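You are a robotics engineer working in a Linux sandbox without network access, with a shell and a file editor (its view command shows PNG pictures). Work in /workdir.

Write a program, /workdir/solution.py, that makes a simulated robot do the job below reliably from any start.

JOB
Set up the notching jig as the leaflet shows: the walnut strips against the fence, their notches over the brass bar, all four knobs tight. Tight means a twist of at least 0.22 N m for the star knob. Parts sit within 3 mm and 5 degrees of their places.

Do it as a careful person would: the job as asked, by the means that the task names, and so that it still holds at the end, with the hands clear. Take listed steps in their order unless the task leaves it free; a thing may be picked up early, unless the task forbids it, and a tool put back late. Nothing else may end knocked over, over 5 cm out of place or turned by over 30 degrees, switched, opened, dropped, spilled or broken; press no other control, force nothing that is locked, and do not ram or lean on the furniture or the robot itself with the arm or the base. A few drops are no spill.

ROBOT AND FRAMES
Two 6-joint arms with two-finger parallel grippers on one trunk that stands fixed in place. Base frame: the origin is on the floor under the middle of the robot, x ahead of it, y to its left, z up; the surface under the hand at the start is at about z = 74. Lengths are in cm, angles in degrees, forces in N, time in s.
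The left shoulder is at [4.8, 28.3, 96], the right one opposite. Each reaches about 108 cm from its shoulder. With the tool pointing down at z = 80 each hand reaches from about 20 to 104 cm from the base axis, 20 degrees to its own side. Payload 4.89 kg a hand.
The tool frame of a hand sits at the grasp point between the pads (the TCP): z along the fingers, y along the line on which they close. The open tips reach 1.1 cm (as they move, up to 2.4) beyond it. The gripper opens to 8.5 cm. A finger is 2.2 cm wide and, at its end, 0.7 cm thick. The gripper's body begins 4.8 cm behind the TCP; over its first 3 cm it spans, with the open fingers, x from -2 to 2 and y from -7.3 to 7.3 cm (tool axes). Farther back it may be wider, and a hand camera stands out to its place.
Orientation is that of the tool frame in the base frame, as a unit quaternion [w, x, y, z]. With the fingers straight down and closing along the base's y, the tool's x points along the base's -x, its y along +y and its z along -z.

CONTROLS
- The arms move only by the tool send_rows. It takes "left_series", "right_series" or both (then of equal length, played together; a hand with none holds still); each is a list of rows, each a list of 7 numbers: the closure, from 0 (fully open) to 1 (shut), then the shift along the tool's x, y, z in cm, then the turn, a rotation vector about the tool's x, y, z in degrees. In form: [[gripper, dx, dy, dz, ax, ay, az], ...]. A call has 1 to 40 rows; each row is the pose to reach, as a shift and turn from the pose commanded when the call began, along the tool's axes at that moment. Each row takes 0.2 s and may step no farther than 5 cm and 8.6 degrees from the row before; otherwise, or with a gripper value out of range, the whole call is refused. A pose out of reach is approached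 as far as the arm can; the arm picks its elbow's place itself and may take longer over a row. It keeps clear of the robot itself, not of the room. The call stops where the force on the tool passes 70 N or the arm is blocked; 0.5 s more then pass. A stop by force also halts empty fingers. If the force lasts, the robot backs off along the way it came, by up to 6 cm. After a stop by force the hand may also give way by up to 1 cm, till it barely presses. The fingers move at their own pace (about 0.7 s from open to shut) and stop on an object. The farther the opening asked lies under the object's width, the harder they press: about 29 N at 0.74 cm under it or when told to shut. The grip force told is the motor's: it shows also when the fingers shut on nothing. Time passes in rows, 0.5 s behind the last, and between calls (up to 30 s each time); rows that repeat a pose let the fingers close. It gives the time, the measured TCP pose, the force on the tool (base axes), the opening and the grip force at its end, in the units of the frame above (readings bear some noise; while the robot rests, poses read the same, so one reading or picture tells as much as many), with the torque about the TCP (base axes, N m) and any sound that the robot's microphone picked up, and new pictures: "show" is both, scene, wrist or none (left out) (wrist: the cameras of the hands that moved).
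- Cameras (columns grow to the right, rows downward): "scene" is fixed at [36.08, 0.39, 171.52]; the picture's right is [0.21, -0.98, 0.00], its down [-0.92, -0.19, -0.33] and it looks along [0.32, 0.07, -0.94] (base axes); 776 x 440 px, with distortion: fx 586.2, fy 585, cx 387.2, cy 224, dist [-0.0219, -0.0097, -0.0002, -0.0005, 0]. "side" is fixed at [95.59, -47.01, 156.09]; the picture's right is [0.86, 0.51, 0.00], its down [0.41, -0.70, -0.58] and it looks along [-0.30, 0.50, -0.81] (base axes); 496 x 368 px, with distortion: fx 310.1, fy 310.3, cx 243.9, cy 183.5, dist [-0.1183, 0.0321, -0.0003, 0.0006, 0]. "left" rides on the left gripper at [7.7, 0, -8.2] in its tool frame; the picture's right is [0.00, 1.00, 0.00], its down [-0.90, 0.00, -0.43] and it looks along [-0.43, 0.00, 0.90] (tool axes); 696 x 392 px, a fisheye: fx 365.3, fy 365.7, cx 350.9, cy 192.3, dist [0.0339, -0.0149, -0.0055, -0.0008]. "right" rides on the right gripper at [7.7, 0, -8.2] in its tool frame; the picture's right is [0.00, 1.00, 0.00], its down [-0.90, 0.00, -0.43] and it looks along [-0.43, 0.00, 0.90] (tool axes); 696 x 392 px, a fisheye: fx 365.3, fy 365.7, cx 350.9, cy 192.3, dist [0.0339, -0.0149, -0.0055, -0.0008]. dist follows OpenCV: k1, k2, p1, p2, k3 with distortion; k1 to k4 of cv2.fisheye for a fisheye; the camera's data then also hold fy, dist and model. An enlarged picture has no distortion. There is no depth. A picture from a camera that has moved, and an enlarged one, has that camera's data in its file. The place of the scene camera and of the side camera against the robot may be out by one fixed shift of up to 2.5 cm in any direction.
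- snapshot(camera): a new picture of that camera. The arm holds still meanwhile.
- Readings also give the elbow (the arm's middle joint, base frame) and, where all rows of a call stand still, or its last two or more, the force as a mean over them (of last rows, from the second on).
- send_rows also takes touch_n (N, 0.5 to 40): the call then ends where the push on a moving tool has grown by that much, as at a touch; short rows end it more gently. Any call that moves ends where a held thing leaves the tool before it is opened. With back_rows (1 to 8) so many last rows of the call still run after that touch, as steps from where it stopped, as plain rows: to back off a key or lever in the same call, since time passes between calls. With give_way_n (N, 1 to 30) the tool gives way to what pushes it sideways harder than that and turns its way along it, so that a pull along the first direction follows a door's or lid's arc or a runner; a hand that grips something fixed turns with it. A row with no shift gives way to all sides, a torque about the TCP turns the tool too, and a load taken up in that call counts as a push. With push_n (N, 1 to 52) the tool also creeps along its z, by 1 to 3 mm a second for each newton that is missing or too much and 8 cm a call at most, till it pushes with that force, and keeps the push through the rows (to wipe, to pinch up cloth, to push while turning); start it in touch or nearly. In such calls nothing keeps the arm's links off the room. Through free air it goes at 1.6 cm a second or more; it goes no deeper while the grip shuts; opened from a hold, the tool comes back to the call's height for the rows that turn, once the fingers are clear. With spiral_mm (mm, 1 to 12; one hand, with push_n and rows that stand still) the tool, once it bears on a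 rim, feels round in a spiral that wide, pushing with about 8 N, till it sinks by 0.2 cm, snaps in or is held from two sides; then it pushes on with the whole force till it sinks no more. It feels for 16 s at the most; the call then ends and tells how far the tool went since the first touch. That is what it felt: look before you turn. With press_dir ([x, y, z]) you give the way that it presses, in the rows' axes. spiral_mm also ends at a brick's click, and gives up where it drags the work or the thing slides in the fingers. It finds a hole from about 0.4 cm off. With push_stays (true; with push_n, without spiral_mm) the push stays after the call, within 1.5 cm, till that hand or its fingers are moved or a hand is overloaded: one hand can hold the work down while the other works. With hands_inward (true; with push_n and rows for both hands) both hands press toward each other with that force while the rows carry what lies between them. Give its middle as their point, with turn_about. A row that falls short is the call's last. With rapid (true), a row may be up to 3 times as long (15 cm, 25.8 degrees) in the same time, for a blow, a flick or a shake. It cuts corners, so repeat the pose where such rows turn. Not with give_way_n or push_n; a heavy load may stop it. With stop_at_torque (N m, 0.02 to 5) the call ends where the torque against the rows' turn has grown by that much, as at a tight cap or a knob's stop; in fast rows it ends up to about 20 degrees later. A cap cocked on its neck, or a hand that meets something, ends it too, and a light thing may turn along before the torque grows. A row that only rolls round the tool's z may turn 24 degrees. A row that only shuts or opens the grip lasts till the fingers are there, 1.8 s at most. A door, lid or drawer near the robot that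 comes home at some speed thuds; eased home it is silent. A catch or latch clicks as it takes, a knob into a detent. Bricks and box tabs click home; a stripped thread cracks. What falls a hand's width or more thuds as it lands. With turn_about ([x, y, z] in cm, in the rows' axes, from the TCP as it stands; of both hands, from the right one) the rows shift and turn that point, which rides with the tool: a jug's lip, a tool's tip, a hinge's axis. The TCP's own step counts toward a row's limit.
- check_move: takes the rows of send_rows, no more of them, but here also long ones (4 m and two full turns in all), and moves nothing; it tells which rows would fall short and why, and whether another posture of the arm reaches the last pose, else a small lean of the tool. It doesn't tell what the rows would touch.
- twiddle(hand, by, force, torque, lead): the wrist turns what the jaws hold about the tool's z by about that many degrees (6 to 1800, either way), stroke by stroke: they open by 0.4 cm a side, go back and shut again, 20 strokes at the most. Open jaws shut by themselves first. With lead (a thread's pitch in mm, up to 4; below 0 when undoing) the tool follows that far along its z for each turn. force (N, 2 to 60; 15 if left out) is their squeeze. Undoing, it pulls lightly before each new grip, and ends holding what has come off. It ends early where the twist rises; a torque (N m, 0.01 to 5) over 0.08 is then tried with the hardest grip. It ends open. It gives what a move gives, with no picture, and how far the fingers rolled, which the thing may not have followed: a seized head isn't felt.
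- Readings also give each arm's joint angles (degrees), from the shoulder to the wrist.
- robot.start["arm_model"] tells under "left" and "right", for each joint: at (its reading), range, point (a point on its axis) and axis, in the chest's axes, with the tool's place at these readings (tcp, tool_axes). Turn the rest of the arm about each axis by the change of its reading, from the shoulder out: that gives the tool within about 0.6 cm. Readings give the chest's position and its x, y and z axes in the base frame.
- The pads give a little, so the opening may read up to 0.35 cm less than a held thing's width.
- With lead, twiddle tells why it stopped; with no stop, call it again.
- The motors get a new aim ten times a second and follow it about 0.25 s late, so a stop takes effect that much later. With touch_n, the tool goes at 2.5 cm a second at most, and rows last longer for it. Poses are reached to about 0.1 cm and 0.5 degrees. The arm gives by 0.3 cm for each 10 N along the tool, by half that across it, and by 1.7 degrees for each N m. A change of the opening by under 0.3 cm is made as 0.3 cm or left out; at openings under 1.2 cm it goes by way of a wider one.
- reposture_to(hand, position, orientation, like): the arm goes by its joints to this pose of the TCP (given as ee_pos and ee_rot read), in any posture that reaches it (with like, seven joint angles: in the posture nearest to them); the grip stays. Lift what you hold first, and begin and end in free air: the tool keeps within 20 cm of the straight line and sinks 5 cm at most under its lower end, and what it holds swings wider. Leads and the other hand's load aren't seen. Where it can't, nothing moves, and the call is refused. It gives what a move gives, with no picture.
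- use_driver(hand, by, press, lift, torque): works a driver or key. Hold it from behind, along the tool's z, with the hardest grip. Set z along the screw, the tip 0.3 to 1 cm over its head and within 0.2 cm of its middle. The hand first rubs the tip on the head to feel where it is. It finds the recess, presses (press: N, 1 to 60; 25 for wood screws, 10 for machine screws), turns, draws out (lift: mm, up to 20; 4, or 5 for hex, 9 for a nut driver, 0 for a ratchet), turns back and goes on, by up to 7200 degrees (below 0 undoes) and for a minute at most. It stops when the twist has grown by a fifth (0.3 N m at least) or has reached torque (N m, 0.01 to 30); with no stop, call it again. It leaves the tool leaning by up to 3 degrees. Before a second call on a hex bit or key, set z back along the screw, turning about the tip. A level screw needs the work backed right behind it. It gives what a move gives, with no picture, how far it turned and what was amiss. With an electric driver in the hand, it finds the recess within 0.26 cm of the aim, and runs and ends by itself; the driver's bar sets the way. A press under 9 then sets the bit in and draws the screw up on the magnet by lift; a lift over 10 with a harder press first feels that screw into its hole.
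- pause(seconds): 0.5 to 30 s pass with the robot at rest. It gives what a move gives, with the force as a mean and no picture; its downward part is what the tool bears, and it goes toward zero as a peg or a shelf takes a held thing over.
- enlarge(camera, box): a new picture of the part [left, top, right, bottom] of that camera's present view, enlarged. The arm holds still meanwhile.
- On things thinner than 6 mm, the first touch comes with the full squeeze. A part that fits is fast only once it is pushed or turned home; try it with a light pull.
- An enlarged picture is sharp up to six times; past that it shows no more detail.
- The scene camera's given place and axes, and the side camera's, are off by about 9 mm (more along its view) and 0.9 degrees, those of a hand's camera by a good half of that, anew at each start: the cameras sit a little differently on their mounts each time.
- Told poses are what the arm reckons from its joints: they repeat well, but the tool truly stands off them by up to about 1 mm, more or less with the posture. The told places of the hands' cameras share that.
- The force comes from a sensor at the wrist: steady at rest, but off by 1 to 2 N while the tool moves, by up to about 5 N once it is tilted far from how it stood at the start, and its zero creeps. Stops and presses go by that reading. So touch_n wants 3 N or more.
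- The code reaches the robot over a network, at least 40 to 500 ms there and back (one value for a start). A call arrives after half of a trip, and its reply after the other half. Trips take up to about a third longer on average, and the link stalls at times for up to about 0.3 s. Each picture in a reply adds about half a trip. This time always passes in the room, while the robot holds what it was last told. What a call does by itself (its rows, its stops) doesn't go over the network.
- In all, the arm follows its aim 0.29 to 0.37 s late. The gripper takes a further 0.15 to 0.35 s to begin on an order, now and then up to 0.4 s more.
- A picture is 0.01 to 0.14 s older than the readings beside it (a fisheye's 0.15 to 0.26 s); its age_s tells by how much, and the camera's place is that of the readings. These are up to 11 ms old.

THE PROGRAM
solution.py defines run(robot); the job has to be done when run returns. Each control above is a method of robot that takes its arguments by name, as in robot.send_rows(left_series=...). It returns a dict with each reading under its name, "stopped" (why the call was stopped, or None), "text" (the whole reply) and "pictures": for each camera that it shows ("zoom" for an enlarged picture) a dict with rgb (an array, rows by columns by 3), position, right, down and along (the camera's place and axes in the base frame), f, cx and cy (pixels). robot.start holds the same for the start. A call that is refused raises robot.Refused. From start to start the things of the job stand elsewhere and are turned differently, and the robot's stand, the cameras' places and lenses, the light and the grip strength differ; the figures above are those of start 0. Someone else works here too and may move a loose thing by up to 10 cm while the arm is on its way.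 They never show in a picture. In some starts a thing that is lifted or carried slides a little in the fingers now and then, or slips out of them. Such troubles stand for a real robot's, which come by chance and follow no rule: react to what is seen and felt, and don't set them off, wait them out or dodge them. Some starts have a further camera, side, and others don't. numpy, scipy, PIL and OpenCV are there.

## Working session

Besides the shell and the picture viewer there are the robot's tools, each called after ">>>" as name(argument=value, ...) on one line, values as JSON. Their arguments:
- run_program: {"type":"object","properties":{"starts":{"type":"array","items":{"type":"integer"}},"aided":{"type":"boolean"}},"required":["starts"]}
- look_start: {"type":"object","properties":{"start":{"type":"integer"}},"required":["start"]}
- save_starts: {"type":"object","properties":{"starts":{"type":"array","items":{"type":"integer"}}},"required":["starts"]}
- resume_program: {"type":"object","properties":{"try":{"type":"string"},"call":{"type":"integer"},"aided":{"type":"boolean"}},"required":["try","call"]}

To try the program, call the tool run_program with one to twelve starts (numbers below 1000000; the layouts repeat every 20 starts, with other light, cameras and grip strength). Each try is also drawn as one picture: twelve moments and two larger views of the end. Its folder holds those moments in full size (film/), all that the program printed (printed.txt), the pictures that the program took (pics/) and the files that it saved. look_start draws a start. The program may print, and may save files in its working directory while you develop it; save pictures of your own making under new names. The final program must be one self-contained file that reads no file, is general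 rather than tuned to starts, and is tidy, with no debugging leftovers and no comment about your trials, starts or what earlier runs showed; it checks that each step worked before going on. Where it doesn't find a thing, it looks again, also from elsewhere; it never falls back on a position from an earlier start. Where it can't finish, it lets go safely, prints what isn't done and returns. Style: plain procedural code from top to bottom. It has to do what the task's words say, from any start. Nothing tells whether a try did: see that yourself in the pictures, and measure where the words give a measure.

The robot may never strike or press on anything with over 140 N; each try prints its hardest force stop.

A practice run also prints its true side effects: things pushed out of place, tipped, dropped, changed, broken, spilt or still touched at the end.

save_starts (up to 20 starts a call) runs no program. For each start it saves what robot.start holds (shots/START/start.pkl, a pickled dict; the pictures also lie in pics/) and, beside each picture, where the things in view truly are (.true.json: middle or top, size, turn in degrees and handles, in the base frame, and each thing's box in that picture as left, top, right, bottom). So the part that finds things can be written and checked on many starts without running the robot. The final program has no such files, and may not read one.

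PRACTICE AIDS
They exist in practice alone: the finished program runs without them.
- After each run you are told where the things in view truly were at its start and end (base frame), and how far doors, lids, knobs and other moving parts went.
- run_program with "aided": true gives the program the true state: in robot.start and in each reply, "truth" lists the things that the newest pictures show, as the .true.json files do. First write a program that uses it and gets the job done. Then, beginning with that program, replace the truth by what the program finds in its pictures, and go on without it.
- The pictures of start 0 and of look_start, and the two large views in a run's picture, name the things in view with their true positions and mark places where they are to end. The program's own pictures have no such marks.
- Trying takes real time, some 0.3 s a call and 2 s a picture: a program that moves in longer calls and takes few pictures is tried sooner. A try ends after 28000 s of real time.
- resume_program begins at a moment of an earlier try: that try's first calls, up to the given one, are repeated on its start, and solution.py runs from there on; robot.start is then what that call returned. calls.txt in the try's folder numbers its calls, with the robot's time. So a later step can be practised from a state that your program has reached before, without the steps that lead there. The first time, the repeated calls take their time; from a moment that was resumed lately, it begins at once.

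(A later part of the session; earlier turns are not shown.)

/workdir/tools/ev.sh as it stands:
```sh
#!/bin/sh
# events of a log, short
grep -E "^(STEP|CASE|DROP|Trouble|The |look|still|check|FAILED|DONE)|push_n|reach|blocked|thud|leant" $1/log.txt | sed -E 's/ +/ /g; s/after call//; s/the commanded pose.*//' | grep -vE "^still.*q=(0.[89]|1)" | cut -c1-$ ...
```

View /workdir/runs/038_start12/film.png

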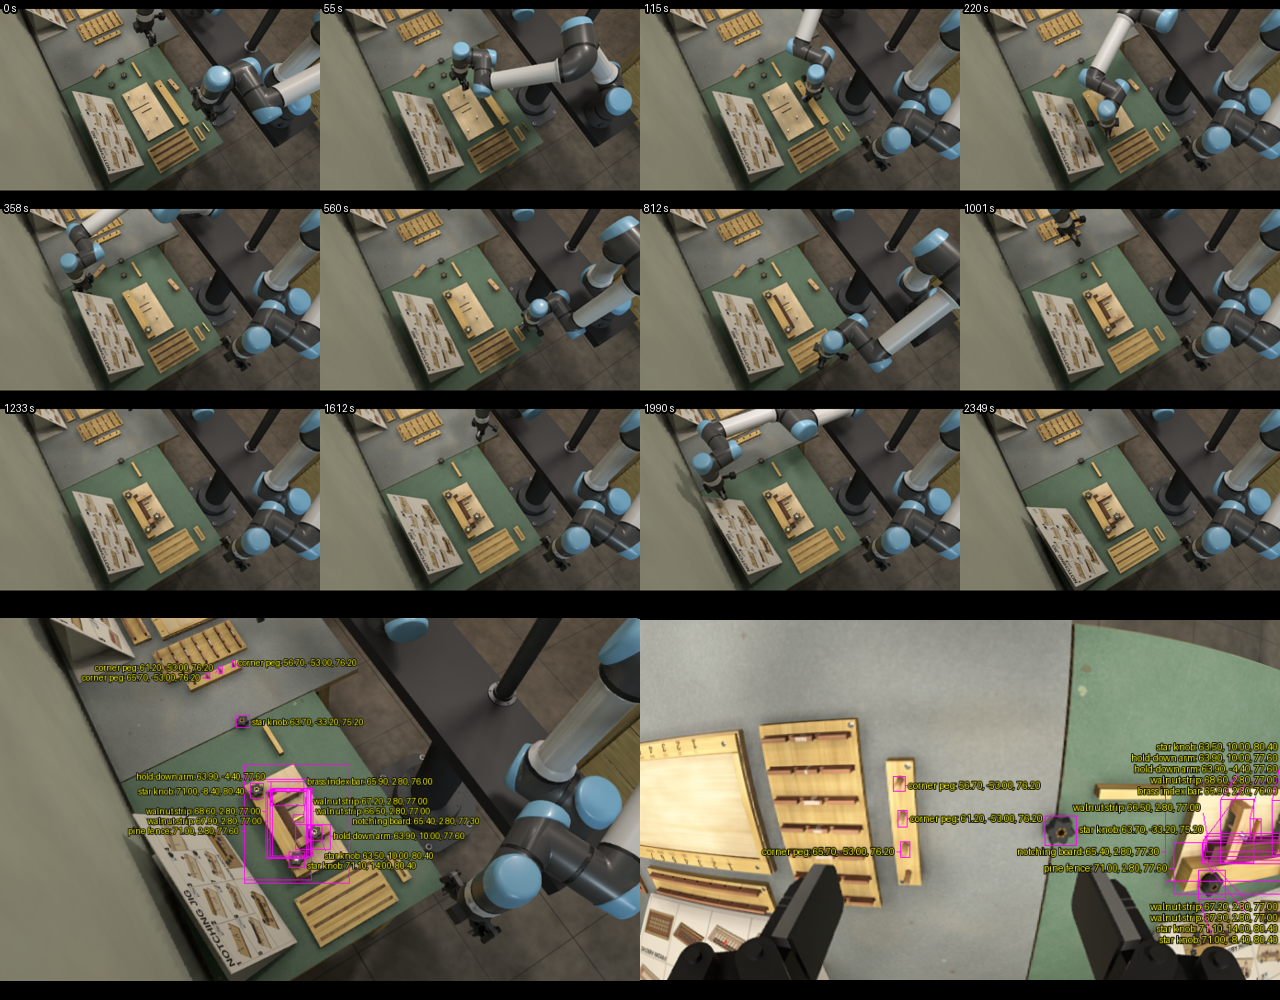

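View /workdir/runs/038_start17/film.png

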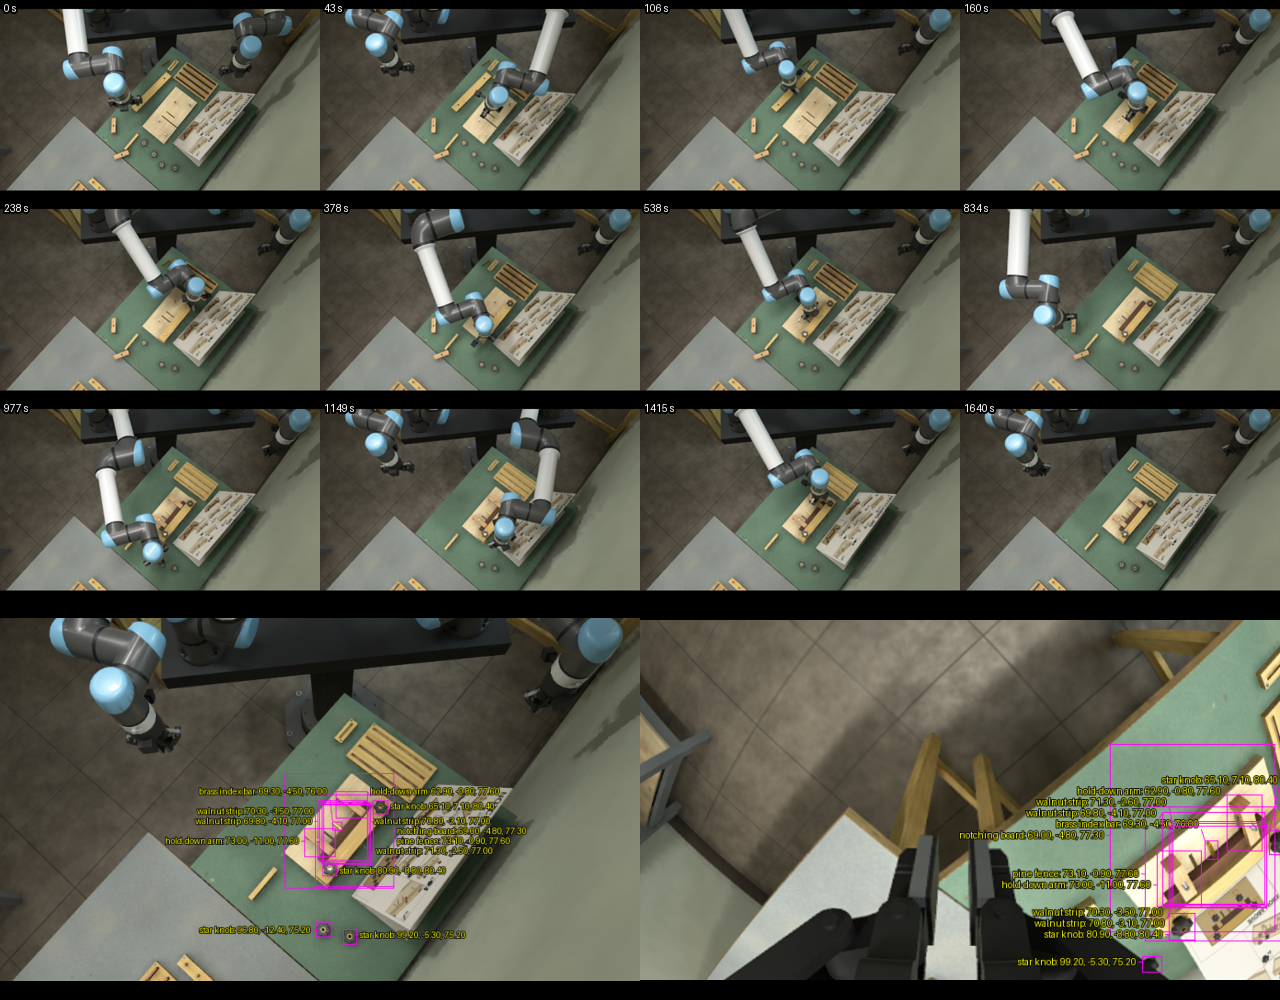

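```bash
cd /workdir && cp solution.py final_v38.py && cp src/exp_full.py.txt src/exp.py && sh mk.sh && cat src/exp.py && cat mk.sh
```

```text
def run(robot):
    start_up(robot); i=-1
    try:
        get_bearings()
        survey(NEAR_SPOTS, STANDING)
        for i,(name,*step) in enumerate(STEPS):
            save_state(f'state{i}'); print('STEP',i,name,'after call',S['n'],'clock',S.get('clock'))
            do_step(*step)
        for h in HANDS: park(h)
        say('DONE troubles',S.get('troubles',0))
    except KeyboardInterrupt: say('ABORT at',i)
    except Failed as e: say('FAILED at',i,e)
    except Exception: say(traceback.format_exc())
cat src/[a-z]_*.py src/dev.py src/exp.py > solution.py; python3 -m py_compile solution.py
```

>>> run_program(starts=[12,17], aided=true)

```text
start 12: the program ran to its end; ended at 2394 s after 996 calls; force stops 0; side effects: none; picture: runs/039_start12/film.png
truly, at the start (base frame, cm): notching board middle [65.5, 2.8, 77.3], turned -90.0 degrees; pine fence middle [51.6, 5.4, 75.6], turned -88.0 degrees; brass index bar middle [42.6, 27.2, 74.8], turned 4.0 degrees; walnut strip middle [64.5, 34.2, 75.7], turned 0.0 degrees; walnut strip middle [64.5, 30.6, 75.7], turned 0.0 degrees; walnut strip middle [64.5, 27.0, 75.7], turned 0.0 degrees; walnut strip middle [64.5, 23.4, 75.7], turned 0.0 degrees; hold-down arm middle [44.6, -3.5, 74.8], turned -177.0 degrees; hold-down arm middle [78.0, -33.0, 74.8], turned -71.0 degrees; star knob middle [66.8, -23.4, 75.2], turned -81.0 degrees; star knob middle [63.7, -33.2, 75.2], turned -6.0 degrees; star knob middle [75.8, -21.1, 75.2], turned -97.0 degrees; star knob middle [89.9, -22.0, 75.2], turned -131.0 degrees
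truly, at the end (base frame, cm): notching board middle [65.5, 2.6, 77.3], turned -90.0 degrees; pine fence middle [71.1, 2.6, 77.6], turned -90.0 degrees; brass index bar middle [65.9, 2.6, 76.0], turned 89.0 degrees; walnut strip middle [66.6, 2.7, 77.0], turned -90.0 degrees; walnut strip middle [67.3, 2.7, 77.0], turned -90.0 degrees; walnut strip middle [68.0, 2.6, 77.0], turned -90.0 degrees; walnut strip middle [68.7, 2.6, 77.0], turned -90.0 degrees; hold-down arm middle [63.9, -4.6, 77.6], turned -90.0 degrees; hold-down arm middle [64.1, 9.8, 77.6], turned -90.0 degrees; star knob middle [63.6, 9.9, 80.4], turned -73.0 degrees; star knob middle [63.7, -33.2, 75.2], turned -6.0 degrees; star knob middle [71.2, 13.8, 80.4], turned -127.0 degrees; star knob middle [71.0, -8.6, 80.4], turned 157.0 degrees; leaflet middle [93.2, 5.5, 87.3], turned -84.0 degrees
ABORT at 11

start 17: the program ran to its end; ended at 1488 s after 687 calls; force stops 0; side effects: none; picture: runs/039_start17/film.png
truly, at the start (base frame, cm): notching board middle [69.1, -4.7, 77.3], turned -45.0 degrees; pine fence middle [54.5, -14.1, 75.6], turned -49.0 degrees; brass index bar middle [35.9, -3.7, 74.8], turned 30.0 degrees; walnut strip middle [46.2, 16.8, 75.7], turned 45.0 degrees; walnut strip middle [48.7, 14.2, 75.7], turned 45.0 degrees; walnut strip middle [51.3, 11.7, 75.7], turned 45.0 degrees; walnut strip middle [53.8, 9.1, 75.7], turned 45.0 degrees; hold-down arm middle [72.3, -37.6, 74.8], turned 89.0 degrees; hold-down arm middle [89.2, -33.9, 74.8], turned -166.0 degrees; star knob middle [83.9, -21.0, 75.2], turned -52.0 degrees; star knob middle [96.8, -12.4, 75.2], turned 165.0 degrees; star knob middle [90.7, -16.1, 75.2], turned 42.0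 degrees; star knob middle [99.2, -5.3, 75.2], turned 132.0 degrees; leaflet middle [78.7, 17.1, 87.3], turned -48.0 degrees
truly, at the end (base frame, cm): notching board middle [69.0, -4.8, 77.3], turned -45.0 degrees; pine fence middle [72.9, -0.8, 77.6], turned 135.0 degrees; brass index bar middle [69.3, -4.5, 76.0], turned -45.0 degrees; walnut strip middle [69.7, -4.1, 77.0], turned -45.0 degrees; walnut strip middle [70.2, -3.6, 77.0], turned -45.0 degrees; walnut strip middle [70.7, -3.1, 77.0], turned -45.0 degrees; walnut strip middle [71.3, -2.6, 77.0], turned -45.0 degrees; hold-down arm middle [62.8, -0.8, 77.6], turned -45.0 degrees; hold-down arm middle [73.0, -11.0, 77.6], turned -45.0 degrees; star knob middle [65.0, 7.1, 80.4], turned -9.0 degrees; star knob middle [96.8, -12.4, 75.2], turned 165.0 degrees; star knob middle [80.9, -8.8, 80.4], turned 35.0 degrees; star knob middle [99.2, -5.3, 75.2], turned 132.0 degrees; leaflet middle [82.6, 19.9, 87.3], turned -37.0 degrees
ABORT at 10
```

```bash
cd /workdir && sh tools/ev.sh runs/039_start12 | sed -n '/STEP 10/,$p' | cut -c1-190 | head -70; echo; sh tools/ev.sh runs/039_start17 | grep -v TRUE | cut -c1-190 | head -110
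```

```text
STEP 10 a knob on a hold-down arm  384 clock 987.0
look #390 knob [ 66.87 -23.39 76.44] y8.90 t[0.06 1.06] q=0.88 [0.99 0.06] ERR[0.07 0.01 0.04] -0
 #402 1036.6 send r {'push_n': 8} p[63.58 9.81 83.98] y33.2 l0.3 F[-2.4 -1. 8. ] T[-0.07, -0.05, 0.02] g3.47/39.8 
 #403 1054.3 send r {'push_n': 8, 'spiral_mm': 2} p[63.59 9.85 83.33] y32.2 l0.1 F[-5.6 -0.2 8.3] T[-0.07, -0.17, 0.04] g3.47/39.7 the right tool went
check #443 knob [63.62 9.87 81.64] y17.80 t[0.18 0.03] q=0.87 d=[0.03 0.03 0.02] y-0.10 t[0.17 0.04] 1.0 ERR[ 0.02 -0.03 0.04] 1
STEP 11 a knob on a hold-down arm  443 clock 1195.1
look #493 knob [ 34.78 -29.56 77.73] y-67.90 t[ 87.9 -19.19] q=0.36 [ 0.98 89.43] ERR[-28.92 3.64 1.33] 28
Trouble: no loose knob is to be seen.
look #508 knob [62.93 -3.09 81.26] y-31.08 t[ -4.82 -16.41] q=0.10 [ 0.29 -5.06] ERR[-8.07 5.51 -0.34] 22
look #554 knob [ 36.53 -29.43 78.45] y4.64 t[68.98 69.55] q=0.32 [ 0.96 90. ] ERR[-27.17 3.77 2.05] -19
 #559 1435.7 send r p[ 91.1 -16.83 97.14] y0.0 l0.3 F[-1.9 -0.5 0.5] T[-0.02, -0.19, 0.03] g8.51/0.0 right hand out of reach, approached as far as the
 #562 1438.6 send r p[ 91.02 -16.84 97.84] y0.1 l0.6 F[-1.2 0.2 -0.7] T[-0.02, -0.17, 0.01] g4.72/0.1 right hand out of reach, approached as far as th
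 #564 1441.2 send r {'touch_n': 8} p[ 91.51 -16.31 95.97] y15.7 l0.7 F[-2.3 0.2 1.7] T[-0.01, -0.19, 0.02] g4.72/0.2 right hand out of reach, approach
look #565 knob [ 96.36 -13.58 75.85] y-164.84 t[ 79.54 -12.53] q=0.27 [ 0.96 80.37] ERR[25.36 -4.98 -5.75] 8
 #566 1455.2 send r p[ 91.66 -16.41 95.92] y15.3 l0.8 F[-1.7 0.4 0.1] T[-0.08, -0.22, 0.02] g8.51/0.1 right hand out of reach, approached as far as th
Trouble: no loose knob is to be seen.
look #576 knob [64.06 -3.45 80.77] y-36.68 t[ -3.2 -16.8] q=0.10 [ 0.3 -3.37] ERR[-6.94 5.15 -0.83] 16
 #617 1551.4 send r p[ 90.99 -16.44 97.05] y-0.0 l0.0 F[-1. 0. -0.5] T[-0.04, -0.15, 0.02] g8.51/0.0 right hand out of reach, approached as far as the
 #619 1553.7 send r {'touch_n': 8} p[ 91.26 -16.43 96.66] y0.5 l0.4 F[-0.7 0.3 -0.5] T[-0.06, -0.08, 0.02] g4.72/0.1 right hand out of reach, approach
 #621 1555.7 send r {'touch_n': 8} p[ 91.58 -16.37 96.34] y4.7 l0.9 F[-1. 0.4 0.1] T[-0.09, -0.15, 0.0] g4.72/0.1 right hand out of reach, approached 
 #622 1556.8 send r p[ 91.41 -16.39 97.19] y4.7 l1.2 F[-1.1 0.2 -0.7] T[-0.04, -0.15, 0.0] g4.72/0.0 right hand out of reach, approached as far as the
look #623 knob [101.14 -14.62 78.08] y87.59 t[ 0.95 -165.35] q=0.39 [ 0.94 135.72] ERR[30.14 -6.02 -3.52] 21
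 #624 1570.9 send r p[ 91.47 -16.44 97.19] y4.7 l1.2 F[-1.4 0.1 -0.3] T[-0.03, -0.18, 0.02] g8.51/0.1 right hand out of reach, approached as far as th
 #626 1573.3 send r {'touch_n': 8} p[ 91.83 -16.35 96.53] y4.8 l1.5 F[-1.9 1. 1.4] T[-0.05, -0.12, 0.06] g4.75/0.6 right hand out of reach, approached
 #628 1575.6 send r {'touch_n': 8} p[ 92.18 -16.02 95.41] y16.2 l1.7 F[-1.6 0.1 0. ] T[-0.02, -0.22, -0.01] g4.72/0.0 right hand out of reach, approac
 #629 1576.7 send r p[ 92.03 -16.06 96.4 ] y16.2 l2.1 F[-1.3 0.3 -0.5] T[-0.04, -0.19, -0.01] g4.72/0.0 right hand out of reach, approached as far as 
look #630 knob [ 97.88 -15.18 75.41] y168.78 t[ 11.53 -124.98] q=0.34 [ 0.94 93.54] ERR[26.88 -6.58 -6.19] -18
 #631 1591.5 send r p[ 92.1 -16.13 96.38] y15.7 l2.2 F[-1.3 0.6 -0.4] T[-0.1, -0.17, 0.02] g8.51/0.1 right hand out of reach, approached as far as the
look #638 knob [ 36.72 -29.87 76.43] y-149.19 t[ 51.56 -91.66] q=0.34 [ 0.97 90.32] ERR[-26.98 3.33 0.03] 7
Trouble: no loose knob is to be seen.
look #651 knob [63.83 -3.53 81.42] y-1.40 t[ -5.69 -11.95] q=0.08 [ 0.3 -5.84] ERR[-7.17 5.07 -0.18] -8
look #697 knob [ 34.57 -29.41 78.08] y33.63 t[ 25.95 -121.43] q=0.36 [ 0.98 118.03] ERR[-29.13 3.79 1.68] 10
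 #700 1755.3 send r p[ 91.08 -16.76 97.09] y-0.0 l0.1 F[-1.1 0.7 -0.7] T[-0.11, -0.16, 0.01] g8.51/0.1 right hand out of reach, approached as far as t
 #702 1757.6 send r {'touch_n': 8} p[ 91.4 -16.73 96.6 ] y0.3 l0.5 F[-1.6 0. 0. ] T[-0.01, -0.24, 0.01] g4.72/0.0 right hand out of reach, approached 
 #704 1759.1 send r {'touch_n': 8} p[ 91.7 -16.65 96.13] y4.4 l0.8 F[-1.4 0.6 -0.2] T[-0.11, -0.19, 0.01] g4.72/0.0 right hand out of reach, approache
look #705 knob [101.48 -15.89 76.81] y93.20 t[ 2.05 156.2 ] q=0.40 [ 0.96 123.21] ERR[30.48 -7.29 -4.79] 26
 #706 1774.1 send r p[ 91.75 -16.71 96.12] y4.2 l0.8 F[-1.6 0.2 -0.2] T[-0.03, -0.22, 0.01] g8.51/0.0 right hand out of reach, approached as far as th
 #708 1776.4 send r {'touch_n': 8} p[ 92.07 -16.57 95.58] y4.4 l1.2 F[-2.2 -0.2 0.9] T[0.01, -0.14, 0.04] g4.72/0.2 right hand out of reach, approache
 #710 1778.3 send r {'touch_n': 8} p[ 92.33 -16.45 94.82] y12.0 l1.6 F[-3.9 -0.9 4.1] T[0.15, -0.15, 0.07] g4.75/0.8 right hand out of reach, approach
look #711 knob [ 97.31 -13.84 77.45] y-177.89 t[82.71 1.12] q=0.31 [ 0.96 82.71] ERR[26.31 -5.24 -4.15] -5
 #712 1793.3 send r p[ 92.46 -16.43 94.74] y11.8 l1.6 F[-1.3 0. -0.5] T[-0.02, -0.19, 0.01] g8.51/0.1 right hand out of reach, approached as far as th
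 #714 1795.8 send r {'touch_n': 8} p[ 93.05 -17.47 94.01] y11.5 l1.8 F[-1.8 0.3 0.1] T[-0.04, -0.16, 0.01] g4.72/0.7 right hand out of reach, approach
 #715 1796.9 send r p[ 92.96 -17.38 94.85] y11.5 l2.1 F[-1. 0. -0.5] T[0.01, -0.13, 0.02] g4.72/0.1 right hand out of reach, approached as far as the 
 #717 1799.0 send r {'touch_n': 8} p[ 93.49 -18.36 94.03] y19.1 l2.3 F[-1.2 -0.5 -0.5] T[0.05, -0.13, 0.02] g4.72/0.0 right hand out of reach, approac
look #718 knob [103.35 -28.16 76.65] y94.59 t[57.02 -3.49] q=0.43 [ 1. 57.1] ERR[ 32.35 -19.56 -4.95] 28
 #719 1813.5 send r {'touch_n': 8} p[ 95.38 -20.23 92.26] y47.9 l5.0 F[-1.2 0.1 -0.2] T[-0.01, -0.19, 0.01] g5.11/0.0 right hand out of reach, approac
still #720 knob [103.35 -28.16 76.65] y94.59 t[57.02 -3.49] q=0.15 ERR[ 32.35 -19.56 -4.95] 28
Trouble: the knob is no longer where it was seen.
look #729 knob [63.74 -3.47 81.55] y-3.92 t[ -1.09 -14.14] q=0.11 [ 0.31 -1.13] ERR[-7.26 5.13 -0.05] -11
 #732 1845.3 send r p[ 93.32 -28.08 98.11] y0.0 l0.2 F[-1.5 0.2 -0.5] T[-0.04, -0.21, 0.0] g8.51/0.0 right hand out of reach, approached as far as the
 #734 1846.9 send r p[ 93.38 -27.73 98.02] y0.0 l0.4 F[-1.3 -0.1 -0.9] T[0.0, -0.19, 0.0] g8.51/0.0 right hand out of reach, approached as far as the 
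 #776 1919.9 send r p[ 91.04 -16.77 96.94] y0.1 l0.3 F[-0.6 0.2 -0.2] T[-0.02, -0.09, 0.01] g8.51/0.2 right hand out of reach, approached as far as th
 #778 1922.3 send r {'touch_n': 8} p[ 91.44 -16.76 96.44] y0.6 l0.6 F[-1.1 0.1 -0.7] T[-0.03, -0.17, 0.01] g4.72/0.1 right hand out of reach, approach
 #780 1924.0 send r {'touch_n': 8} p[ 91.71 -16.73 95.93] y4.4 l0.8 F[-1.2 0.2 -0.5] T[-0.04, -0.17, 0.0] g4.72/0.1 right hand out of reach, approache
look #781 knob [102.62 -17.15 75.09] y93.06 t[ 1.79 156.35] q=0.43 [ 0.99 123.03] ERR[31.62 -8.55 -6.51] 26
 #783 1940.4 send r p[ 94.06 -16.86 95.55] y3.2 l5.2 F[-0.7 0.4 -0.9] T[-0.08, -0.1, 0.0] g5.11/0.0 right hand out of reach, approached as far as the 
 #784 1943.4 send r {'touch_n': 8} p[ 94.3 -16.96 94.92] y3.2 l5.2 F[-0.6 0.8 -0.8] T[-0.13, -0.11, 0.0] g0.0/23.0 right hand out of reach, approached
 #785 1945.1 send r {'touch_n': 3} p[ 94.66 -17.08 93.83] y3.2 l5.2 F[-0.9 0.2 -0.2] T[-0.04, -0.14, 0.02] g0.0/23.1 right hand out of reach, approach
 #786 1946.8 send r {'touch_n': 3} p[ 94.97 -17.12 92.71] y3.2 l5.3 F[-1.2 0.2 -0.4] T[-0.03, -0.18, 0.01] g0.0/22.7 right hand out of reach, approach
 #787 1948.3 send r {'touch_n': 3} p[ 95.17 -17.13 91.94] y3.2 l5.2 F[-0.9 0.5 -0.3] T[-0.09, -0.15, 0.0] g0.0/23.0 right hand out of reach, approache
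 #788 1949.9 send r {'touch_n': 3} p[ 95.4 -17.21 91.26] y3.2 l5.3 F[-0.6 0.2 -0.3] T[-0.06, -0.11, -0.01] g0.0/22.4 right hand out of reach, approach
 #789 1951.3 send r {'touch_n': 3} p[ 95.54 -17.23 90.93] y3.3 l5.4 F[-1.8 0.5 0.7] T[-0.02, -0.17, 0.03] g0.0/23.0 right hand out of reach, approache
 #790 1952.8 send r {'push_n': 4} p[ 95.57 -17.24 90.88] y3.5 l5.5 F[-4.3 -0.8 4.4] T[0.06, -0.24, 0.08] g0.0/22.6 
Trouble: there is no room for the fingers round the knob.
look #801 knob [63.73 -3.46 81.53] y-3.89 t[ -0.2 -16.28] q=0.11 [ 0.32 -0.21] ERR[-7.27 5.14 -0.07] -11
 #804 1989.4 send r p[ 92.21 -21.23 97.19] y0.1 l0.2 F[-0.9 -0.2 -0.3] T[0.03, -0.13, -0.01] g8.51/0.0 right hand out of reach, approached as far as t
look #811 knob [ 37.39 -29.72 76.07] y135.53 t[ 50.48 -23.5 ] q=0.40 [ 0.95 54.1 ] ERR[-26.31 3.48 -0.33] -8
 #854 2092.3 send r p[ 91.1 -16.65 97.35] y-0.1 l0.4 F[-0.3 -0.3 -0.5] T[0.03, -0.03, 0.02] g8.51/0.1 right hand out of reach, approached as far as th
 #856 2094.7 send r {'touch_n': 8} p[ 91.38 -16.61 96.76] y0.3 l0.6 F[-0.5 0.3 -0.1] T[-0.06, -0.1, 0.02] g4.72/0.1 right hand out of reach, approache
 #858 2096.3 send r {'touch_n': 8} p[ 91.67 -16.69 96.26] y4.2 l0.8 F[-0.5 -0.2 -0.2] T[0.0, -0.09, 0.01] g4.72/0.0 right hand out of reach, approache

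 #44 84.5 send r p[ 90.99 -18.8 97.76] y-0.0 l0.8 F[-0.1 -0.2 -0.2] T[0.02, -0.02, -0.01] g8.51/0.0 right hand out of reach, approached as far as the 
STEP 0 the fence  45 clock 84.5
look #51 fence [ 54.44 -14.12 77.17] y131.34 t[-1.3 -0.04] q=0.94 [ 1. -1.3] ERR[-0.06 -0.02 -0.03] 0
 #67 135.1 send r {'push_n': 8} p[73.06 -0.66 81.17] y135.1 l0.2 F[-2. -1. 5.9] T[-0.21, -0.04, 0.0] g4.21/26.8 
 #68 142.1 send r {'push_n': 8, 'spiral_mm': 2} p[72.97 -0.83 78.88] y135.1 l4.5 F[ 0.4 -0.2 -1.9] T[0.0, 0.01, 0.0] g4.21/26.8 the right tool went si
check #77 fence [72.96 -0.79 79.15] y135.10 t[-0.11 -0.02] q=0.94 d=[ 0.03 -0. -0.01] y0.01 t[-0.11 -0.02] 1.0 ERR[ 0.06 0.01 -0.05] 0
STEP 1 a knob on the fence  77 clock 160.1
 #78 162.5 send r p[ 89.39 -11.61 97.26] y0.3 l0.2 F[-0.1 -0.1 0.2] T[0.01, -0.01, 0.01] g8.51/0.1 right hand out of reach, approached as far as the a
look #83 knob [ 83.92 -21.02 76.36] y38.42 t[0.13 0.12] q=0.88 [0.99 0.13] ERR[ 0.02 -0.02 -0.04] 0
check #133 knob [65.03 7.05 81.56] y21.26 t[0.15 0.16] q=0.89 d=[ 0.01 -0.01 0. ] y-0.27 t[0.15 0.16] 0.98 ERR[ 0.03 -0.05 -0.04] 0
STEP 2 a knob on the fence  133 clock 327.5
 #134 330.5 send r p[ 90.64 -15.08 97.29] y0.1 l0.5 F[-0.5 0.5 0.1] T[-0.07, -0.05, 0.01] g8.49/0.0 right hand out of reach, approached as far as the 
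look #139 knob [ 90.67 -16.17 76.42] y12.02 t[-0.11 0.2 ] q=0.92 [ 1. -0.11] ERR[-0.03 -0.07 0.02] 0
check #185 knob [80.87 -8.84 81.51] y5.51 t[0.06 0.33] q=0.93 d=[ 0.01 -0.01 -0.04] y0.02 t[0.06 0.33] 0.94 ERR[ 0.07 -0.04 -0.09] 1
STEP 3 the brass bar  185 clock 489.2
look #191 bar [35.85 -3.72 75.86] y119.52 t[5.86 0.06] q=0.76 [0.93 5.86] ERR[-0.05 -0.02 0.21] -0
still #193 bar [35.85 -3.72 75.86] y119.52 t[5.86 0.06] q=0.78 ERR[-0.05 -0.02 0.21] -0
 #203 529.7 send r {'push_n': 8} p[69.31 -4.58 79.62] y45.1 l1.7 F[-0.6 -0.7 6.8] T[-0.11, 0.17, -0.01] g0.6/25.9 
 #204 534.1 send r {'push_n': 8, 'spiral_mm': 2} p[69.19 -4.57 78.74] y44.9 l3.4 F[-0.2 0.3 1.2] T[-0.02, 0.01, 0.01] g0.6/26.0 the right tool went si
check #213 bar [69.29 -4.52 76.85] y44.97 t[-0.1 0.26] q=0.81 d=[0.06 0.04 0.1 ] y0.03 t[-0.1 0.26] 1.0 ERR[-0.01 -0.02 -0. ] -0
STEP 4 strip 1  213 clock 551.8
look #220 strip [53.81 9.09 76.63] y45.10 t[-1.48 -0.06] q=0.88 [ 0.99 -1.48] ERR[ 0.01 -0.01 -0.07] 0
check #244 strip [71.24 -2.63 77.93] y134.88 t[-0.71 0.14] q=0.95 d=[-0.01 -0.04 -0.03] y-0.08 t[-0.71 0.14] 0.97 ERR[ 0.04 -0.03 -0.07] -0
STEP 5 strip 2  244 clock 620.2
look #250 strip [51.25 11.61 76.58] y45.18 t[-1.8 -0.21] q=0.90 [ 0.99 -1.8 ] ERR[-0.05 -0.09 -0.12] 0
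check #274 strip [70.73 -3.11 77.96] y134.93 t[-0.53 -0.02] q=0.91 d=[ 0.01 -0.05 0.01] y-0.03 t[-0.52 -0.02] 1.0 ERR[ 0.03 -0.01 -0.04] -0
STEP 6 strip 3  274 clock 683.8
look #280 strip [48.7 14.13 76.56] y45.13 t[-1.87 -0.22] q=0.90 [ 0.99 -1.87] ERR[ 0. -0.07 -0.14] 0
check #304 strip [70.3 -3.66 78.02] y134.98 t[-0.66 -0.41] q=0.92 d=[-0.06 -0.03 0.07] y-0.00 t[-0.66 -0.41] 1.0 ERR[-0. -0.06 0.02] -0
STEP 7 strip 4  304 clock 747.1
look #310 strip [46.17 16.72 76.61] y45.13 t[-1.87 -0.18] q=0.91 [ 0.99 -1.87] ERR[-0.03 -0.08 -0.09] 0
check #334 strip [69.75 -4.09 77.95] y134.90 t[-0.54 0.02] q=0.89 d=[ 0.01 -0.05 -0.01] y-0.10 t[-0.54 0.02] 1.0 ERR[ 0.05 0.01 -0.05] -0
STEP 8 a hold-down arm  334 clock 809.4
look #341 arm [ 72.43 -37.67 76.38] y178.92 t[ 0.02 14.43] q=0.96 [1. 0.02] ERR[ 0.03 -0.07 -0.09] -0
 #355 861.8 send r {'push_n': 8} p[62.53 -1.16 81.22] y44.6 l0.6 F[-0.7 -1.3 7.6] T[0.08, 0.12, 0.02] g2.39/26.9 
 #356 866.2 send r {'push_n': 8, 'spiral_mm': 2} p[62.48 -1.08 80.39] y44.6 l0.6 F[ 0.8 -0.6 1.7] T[0.1, 0.05, 0.0] g2.39/27.4 the right tool went sin
check #365 arm [62.46 -1.18 79.12] y44.80 t[-0.47 0.12] q=0.88 d=[-0. 0.04 -0.03] y-0.12 t[-0.47 0.13] 1.0 ERR[ 0.01 -0.03 -0.08] -0
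STEP 9 a hold-down arm  365 clock 882.8
look #371 arm [ 89.19 -33.84 76.37] y-76.33 t[ 0.2 14.77] q=0.93 [1. 0.21] ERR[ 0.02 -0.04 -0.11] -0
check #391 arm [ 72.62 -11.4 79.1 ] y44.88 t[-0.31 0.24] q=0.90 d=[-0.03 0.03 -0.04] y-0.02 t[-0.31 0.24] 0.99 ERR[-0.03 -0.05 -0.1 ] -0
STEP 10 a knob on a hold-down arm  391 clock 941.5
 #392 944.0 send r p[ 92.63 -20.28 95.89] y10.4 l0.5 F[ 0.5 -0.7 0.9] T[0.11, 0.07, 0.0] g8.51/0.1 right hand out of reach, approached as far as the a
 #394 945.2 send r p[ 92.48 -19.42 95.95] y9.3 l0.7 F[ 0.8 -0.6 0.6] T[0.09, 0.12, 0.0] g8.51/0.1 right hand out of reach, approached as far as the ar
 #396 947.0 send r {'touch_n': 8} p[ 92.85 -18.81 94.81] y9.3 l1.2 F[ 0.5 -0.9 0.4] T[0.14, 0.07, 0.01] g4.71/0.1 right hand out of reach, approached 
 #398 948.5 send r {'touch_n': 8} p[ 93.05 -17.92 93.59] y20.8 l1.3 F[ 0.5 -1. 0.8] T[0.16, 0.08, 0.01] g4.71/0.0 right hand out of reach, approached 
look #399 knob [ 96.82 -12.36 76.22] y15.12 t[0.34 0.69] q=0.83 [0.94 0.34] ERR[ 0.02 0.04 -0.18] 0
 #400 960.2 send r {'touch_n': 8} p[ 93.32 -17.33 92.5 ] y27.5 l1.4 F[ 0.6 -0.8 0.4] T[0.13, 0.09, 0.01] g4.71/0.1 right hand out of reach, approached
 #402 963.2 send r {'touch_n': 4} p[ 93.88 -16.31 89.19] y37.9 l1.6 F[ 0.9 -0.8 0.9] T[0.14, 0.12, 0.01] g4.71/0.0 right hand out of reach, approached
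 #403 965.4 send r {'touch_n': 4} p[ 94.19 -15.67 86.95] y44.7 l1.7 F[ 0.3 -0.5 0.7] T[0.09, 0.04, 0.01] g4.71/0.0 right hand out of reach, approached
Trouble: the fingers missed the knob.
 #409 971.5 send r p[ 93.91 -15.76 89.01] y44.7 l2.0 F[ 0.3 -0.4 0.1] T[0.08, 0.04, 0.0] g1.2/0.0 right hand out of reach, approached as far as the ar
look #417 knob [62.12 -1.14 83.72] y46.95 t[ 9.21 -9.56] q=0.04 [0.22 9.36] ERR[-2.88 -8.24 2.12] 26
 #420 1001.6 send r p[ 90.52 -15.05 97.29] y0.1 l0.3 F[ 0.3 -0.9 0.5] T[0.14, 0.05, 0.0] g8.51/0.1 right hand out of reach, approached as far as the a
 #422 1003.5 send r {'touch_n': 8} p[ 90.7 -14.71 96.7 ] y0.6 l0.4 F[ 0.2 -0.9 0.4] T[0.14, 0.03, 0.0] g4.71/0.1 right hand out of reach, approached a
 #424 1004.7 send r {'touch_n': 8} p[ 90.88 -14.38 96.29] y4.2 l0.6 F[ 0.6 -1. 0.7] T[0.15, 0.08, 0.01] g4.71/0.0 right hand out of reach, approached 
look #425 knob [99.33 -5.32 76.24] y-18.87 t[-1.32 -0.28] q=0.81 [ 0.92 -1.32] ERR[ 0.13 -0.02 -0.16] -1
 #426 1016.0 send r {'touch_n': 8} p[ 91.07 -14.12 95.83] y8.2 l1.1 F[ 0.3 -0.7 1.1] T[0.12, 0.05, -0.01] g4.71/0.1 right hand out of reach, approache
 #428 1017.8 send r {'touch_n': 4} p[ 91.35 -13.71 94.7 ] y13.1 l1.1 F[ 0.4 -0.8 0.9] T[0.13, 0.04, 0.01] g4.71/0.2 right hand out of reach, approache
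 #429 1019.5 send r {'touch_n': 4} p[ 91.63 -13.29 93.69] y18.1 l1.4 F[ 0.8 -0.6 0.4] T[0.1, 0.12, 0.0] g4.71/0.0 right hand out of reach, approached 
 #430 1021.0 send r {'touch_n': 4} p[ 91.81 -12.84 92.62] y22.8 l1.4 F[ 0.4 -0.7 0.8] T[0.11, 0.06, 0.0] g4.71/0.1 right hand out of reach, approached
 #431 1022.4 send r {'touch_n': 4} p[ 92.01 -12.6 91.92] y26.4 l1.7 F[ 0.5 -0.5 0.7] T[0.09, 0.07, 0.0] g4.71/0.0 right hand out of reach, approached 
 #432 1023.8 send r {'touch_n': 4} p[ 92.14 -12.38 91.27] y29.6 l1.7 F[ 0.4 -0.8 0.9] T[0.14, 0.06, 0.01] g4.71/0.1 right hand out of reach, approache
 #433 1025.2 send r {'touch_n': 4} p[ 92.26 -12.09 90.53] y32.8 l1.9 F[ 0.5 -0.4 0.7] T[0.07, 0.07, -0.01] g4.71/0.1 right hand out of reach, approach
 #434 1026.6 send r {'touch_n': 4} p[ 92.42 -11.76 89.94] y36.0 l2.1 F[ 0.4 -1.2 0.3] T[0.18, 0.06, 0.01] g4.71/0.0 right hand out of reach, approache
 #435 1028.0 send r {'touch_n': 4} p[ 92.59 -11.58 89.2 ] y39.2 l2.2 F[ 0.4 -0.7 1.1] T[0.12, 0.07, 0.01] g4.71/0.0 right hand out of reach, approache
Trouble: the fingers missed the knob.
 #441 1033.8 send r p[ 92.35 -11.67 91.28] y39.1 l2.6 F[ 0.7 -0.8 0. ] T[0.12, 0.11, 0.0] g1.2/0.0 right hand out of reach, approached as far as the a
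look #449 knob [63.36 -1.11 80.12] y45.04 t[3.87 1.2 ] q=0.06 [0.29 3.87] ERR[-1.64 -8.21 -1.48] 24
 #452 1063.4 send r p[ 89.42 -11.62 97.34] y0.0 l0.4 F[ 0.6 -0.8 0.5] T[0.13, 0.08, 0.0] g8.49/0.0 right hand out of reach, approached as far as the a
 #454 1065.3 send r {'touch_n': 8} p[ 89.53 -11.5 97.19] y0.0 l0.4 F[ 0.4 -0.3 0.7] T[0.07, 0.06, 0.0] g4.67/0.1 right hand out of reach, approached a
 #456 1066.5 send r {'touch_n': 8} p[ 89.59 -11.42 97.09] y1.0 l0.6 F[ 0.4 -0.9 0.6] T[0.15, 0.06, 0.0] g4.67/0.0 right hand out of reach, approached 
look #457 knob [115.48 2.32 76.3 ] y36.90 t[-7.73 -1.76] q=0.58 [ 0.92 -7.74] ERR[16.28 7.62 -0.1 ] -5
 #458 1075.8 send r {'touch_n': 8} p[ 89.71 -11.35 96.89] y2.5 l0.8 F[ 0.8 -0.4 0.9] T[0.07, 0.12, 0.0] g4.67/0.0 right hand out of reach, approached 
still #459 knob [115.48 2.32 76.3 ] y36.90 t[-7.73 -1.76] q=0.00 ERR[16.28 7.62 -0.1 ] -5
Trouble: the knob is no longer where it was seen.
look #468 knob [62.75 -1.32 80.38] y40.41 t[ 5.51 -45.16] q=0.06 [0.24 8.22] ERR[-2.25 -8.42 -1.22] 19
 #472 1107.0 send l p[80.61 -5.18 98.83] y-0.1 l0.4 F[-0.3 -0.8 -0.5] T[0.11, -0.04, 0.01] g8.51/0.0 left hand out of reach, approached as far as the 
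 #474 1109.0 send l {'touch_n': 8} p[81.16 -4.85 98.5 ] y0.3 l0.7 F[ 0. -0.9 -1. ] T[0.12, -0.02, 0.02] g4.71/0.1 left hand out of reach, approached a
 #476 1110.2 send l {'touch_n': 8} p[81.57 -4.51 98.17] y2.5 l0.8 F[ 0.2 -0.9 -0.8] T[0.11, 0.02, 0.02] g4.71/0.1 left hand out of reach, approached a
look #477 knob [109.69 5.32 77.73] y147.09 t[40. -6.6] q=0.47 [ 1. 40.25] ERR[10.49 10.62 1.33] -15
 #478 1121.8 send l {'touch_n': 8} p[82.64 -3.93 97.54] y-3.4 l1.7 F[ 0.1 -0.8 -1.1] T[0.1, 0.0, 0.01] g5.13/0.0 left hand out of reach, approached as
still #479 knob [109.69 5.32 77.73] y147.09 t[40. -6.6] q=0.33 ERR[10.49 10.62 1.33] -15
 #480 1124.0 send l {'touch_n': 4} p[84.11 -3.3 96.33] y-11.1 l2.9 F[ 0.2 -0.6 -0.7] T[0.07, 0.0, 0.02] g5.13/0.0 left hand out of reach, approached a
 #481 1126.0 send l {'touch_n': 4} p[85.51 -2.63 95.19] y-18.5 l4.1 F[-0.1 -0.7 -0.4] T[0.08, -0.04, 0.02] g5.13/0.0 left hand out of reach, approache
 #482 1127.8 send l {'touch_n': 4} p[86.55 -2.13 94.27] y-24.4 l5.0 F[ 0. -0.5 -0.7] T[0.05, -0.02, 0.01] g5.13/0.1 left hand out of reach, approached
 #483 1129.4 send l {'touch_n': 4} p[87.31 -1.74 93.58] y-28.9 l5.5 F[ 0.1 -0.7 -0.8] T[0.08, -0.01, 0.02] g5.13/0.1 left hand out of reach, approache
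 #484 1131.0 send l {'touch_n': 4} p[88.02 -1.34 92.94] y-33.3 l6.6 F[ 0.2 -0.8 -0.6] T[0.1, -0.01, 0.03] g5.13/0.1 left hand out of reach, approached
 #485 1132.4 send l {'touch_n': 4} p[88.56 -1.05 92.43] y-36.2 l7.0 F[ 0.3 -0.6 -0.9] T[0.06, 0.02, 0.02] g5.13/0.0 left hand out of reach, approached
 #486 1133.8 send l {'touch_n': 4} p[88.99 -0.8 92.01] y-39.0 l7.2 F[ 0.4 -0.6 -0.4] T[0.07, 0.03, 0.02] g5.13/0.1 left hand out of reach, approached 
 #487 1135.2 send l {'touch_n': 4} p[89.37 -0.63 91.8 ] y-41.6 l7.9 F[ 0.8 -0.9 -0.9] T[0.1, 0.08, 0.02] g5.13/0.0 left hand out of reach, approached 
 #488 1136.6 send l {'touch_n': 4} p[89.71 -0.48 91.59] y-43.9 l8.2 F[ 0.5 -0.5 -0.9] T[0.05, 0.06, 0.01] g5.13/0.1 left hand out of reach, approached
 #489 1137.9 send l {'touch_n': 4} p[90. -0.36 91.4 ] y-45.6 l8.7 F[ 0.6 -0.5 -0.6] T[0.06, 0.08, 0.0] g5.13/0.0 left hand out of reach, approached as
 #490 1139.3 send l {'touch_n': 4} p[90.18 -0.26 91.32] y-47.0 l8.9 F[ 0.7 -0.4 -0.9] T[0.04, 0.08, 0.01] g5.13/0.0 left hand out of reach, approached
 #491 1140.3 send l p[90.34 -0.13 91.31] y-48.1 l9.1 F[-0.3 -2. 1.6] T[0.11, 0.0, 0.0] g5.13/0.1 left hand out of reach, approached as far as the arm 
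 #492 1143.1 send l {'touch_n': 8} p[90.49 0.01 91.05] y-48.1 l9.1 F[ 0.6 -0.3 -1.1] T[0.03, 0.06, -0.01] g0.0/21.6 left hand out of reach, approached
 #493 1144.3 send l {'touch_n': 3} p[90.68 0.22 90.86] y-48.1 l9.3 F[ 0.4 0. -0.5] T[-0.03, 0.03, 0.01] g0.0/21.7 left hand out of reach, approached a
 #494 1145.5 send l {'touch_n': 3} p[90.86 0.27 90.64] y-48.0 l9.3 F[ 0.8 -0.4 -0.8] T[0.03, 0.1, 0.02] g0.0/22.0 left hand out of reach, approached a
 #495 1146.7 send l {'touch_n': 3} p[91.07 0.47 90.36] y-48.0 l9.4 F[ 0.5 -0.4 -0.9] T[0.04, 0.05, 0.01] g0.0/21.5 left hand out of reach, approached 
 #496 1147.9 send l {'touch_n': 3} p[91.2 0.65 90.15] y-48.1 l9.6 F[ 0.4 -0.2 -0.9] T[-0.01, 0.03, 0.0] g0.0/22.2 left hand out of reach, approached a
 #497 1149.3 send l {'touch_n': 3} p[91.35 0.77 89.95] y-48.0 l9.5 F[ 0. -0.5 0.1] T[0.08, -0.01, 0.03] g0.0/21.4 left hand out of reach, approached a
 #498 1150.7 send l {'push_n': 4} p[91.46 0.71 89.43] y-48.0 l9.6 F[-0.4 -0.7 1.3] T[0.13, -0.04, 0.04] g0.0/22.1 
Trouble: there is no room for the fingers round the knob.
look #510 knob [62.85 -1.52 80.25] y38.76 t[ 1.27 -61.85] q=0.06 [0.27 2.99] ERR[-2.15 -8.62 -1.35] 18
 #513 1187.1 send r p[ 89.27 -13.04 98.99] y-0.0 l0.2 F[ 0.5 -0.1 0.4] T[0.03, 0.07, 0.0] g8.49/0.1 right hand out of reach, approached as far as the 
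 #515 1189.0 send r {'touch_n': 8} p[ 89.37 -12.94 98.94] y0.0 l0.5 F[ 0.9 -0.2 0.4] T[0.05, 0.11, 0.01] g4.67/0.0 right hand out of reach, approached
 #517 1190.1 send r {'touch_n': 8} p[ 89.49 -12.88 98.71] y0.9 l0.6 F[ 0.5 -0.3 0.1] T[0.05, 0.06, -0.01] g4.67/0.0 right hand out of reach, approache
look #518 knob [116.41 0.57 75.04] y122.58 t[ 5.24 159.37] q=0.82 [ 0.98 137.37] ERR[17.21 5.87 -1.36] 21
 #519 1199.7 send r {'touch_n': 8} p[ 89.94 -12.67 98.36] y1.1 l1.2 F[ 0.6 -0.4 0.4] T[0.08, 0.08, 0.0] g5.08/0.1 right hand out of reach, approached 
still #520 knob [116.41 0.57 75.04] y122.58 t[ 5.24 159.37] q=0.00 ERR[17.21 5.87 -1.36] 21
Trouble: the knob is no longer where it was seen.
```

>>> save_starts(starts=[10,11,12,13,14,15,16,17,18,19])

```text
shots/10: start.pkl, pics/000_scene.true.json, pics/000_right.true.json, pics/000_left.true.json, pics/000_side.true.json
shots/11: start.pkl, pics/000_scene.true.json, pics/000_right.true.json, pics/000_left.true.json, pics/000_side.true.json
shots/12: start.pkl, pics/000_scene.true.json, pics/000_right.true.json, pics/000_left.true.json, pics/000_side.true.json
shots/13: start.pkl, pics/000_scene.true.json, pics/000_right.true.json, pics/000_left.true.json, pics/000_side.true.json
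shots/14: start.pkl, pics/000_scene.true.json, pics/000_right.true.json, pics/000_left.true.json, pics/000_side.true.json
shots/15: start.pkl, pics/000_scene.true.json, pics/000_right.true.json, pics/000_left.true.json, pics/000_side.true.json
shots/16: start.pkl, pics/000_scene.true.json, pics/000_right.true.json, pics/000_left.true.json, pics/000_side.true.json
shots/17: start.pkl, pics/000_scene.true.json, pics/000_right.true.json, pics/000_left.true.json, pics/000_side.true.json
shots/18: start.pkl, pics/000_scene.true.json, pics/000_right.true.json, pics/000_left.true.json, pics/000_side.true.json
shots/19: start.pkl, pics/000_scene.true.json, pics/000_right.true.json, pics/000_left.true.json, pics/000_side.true.json
```

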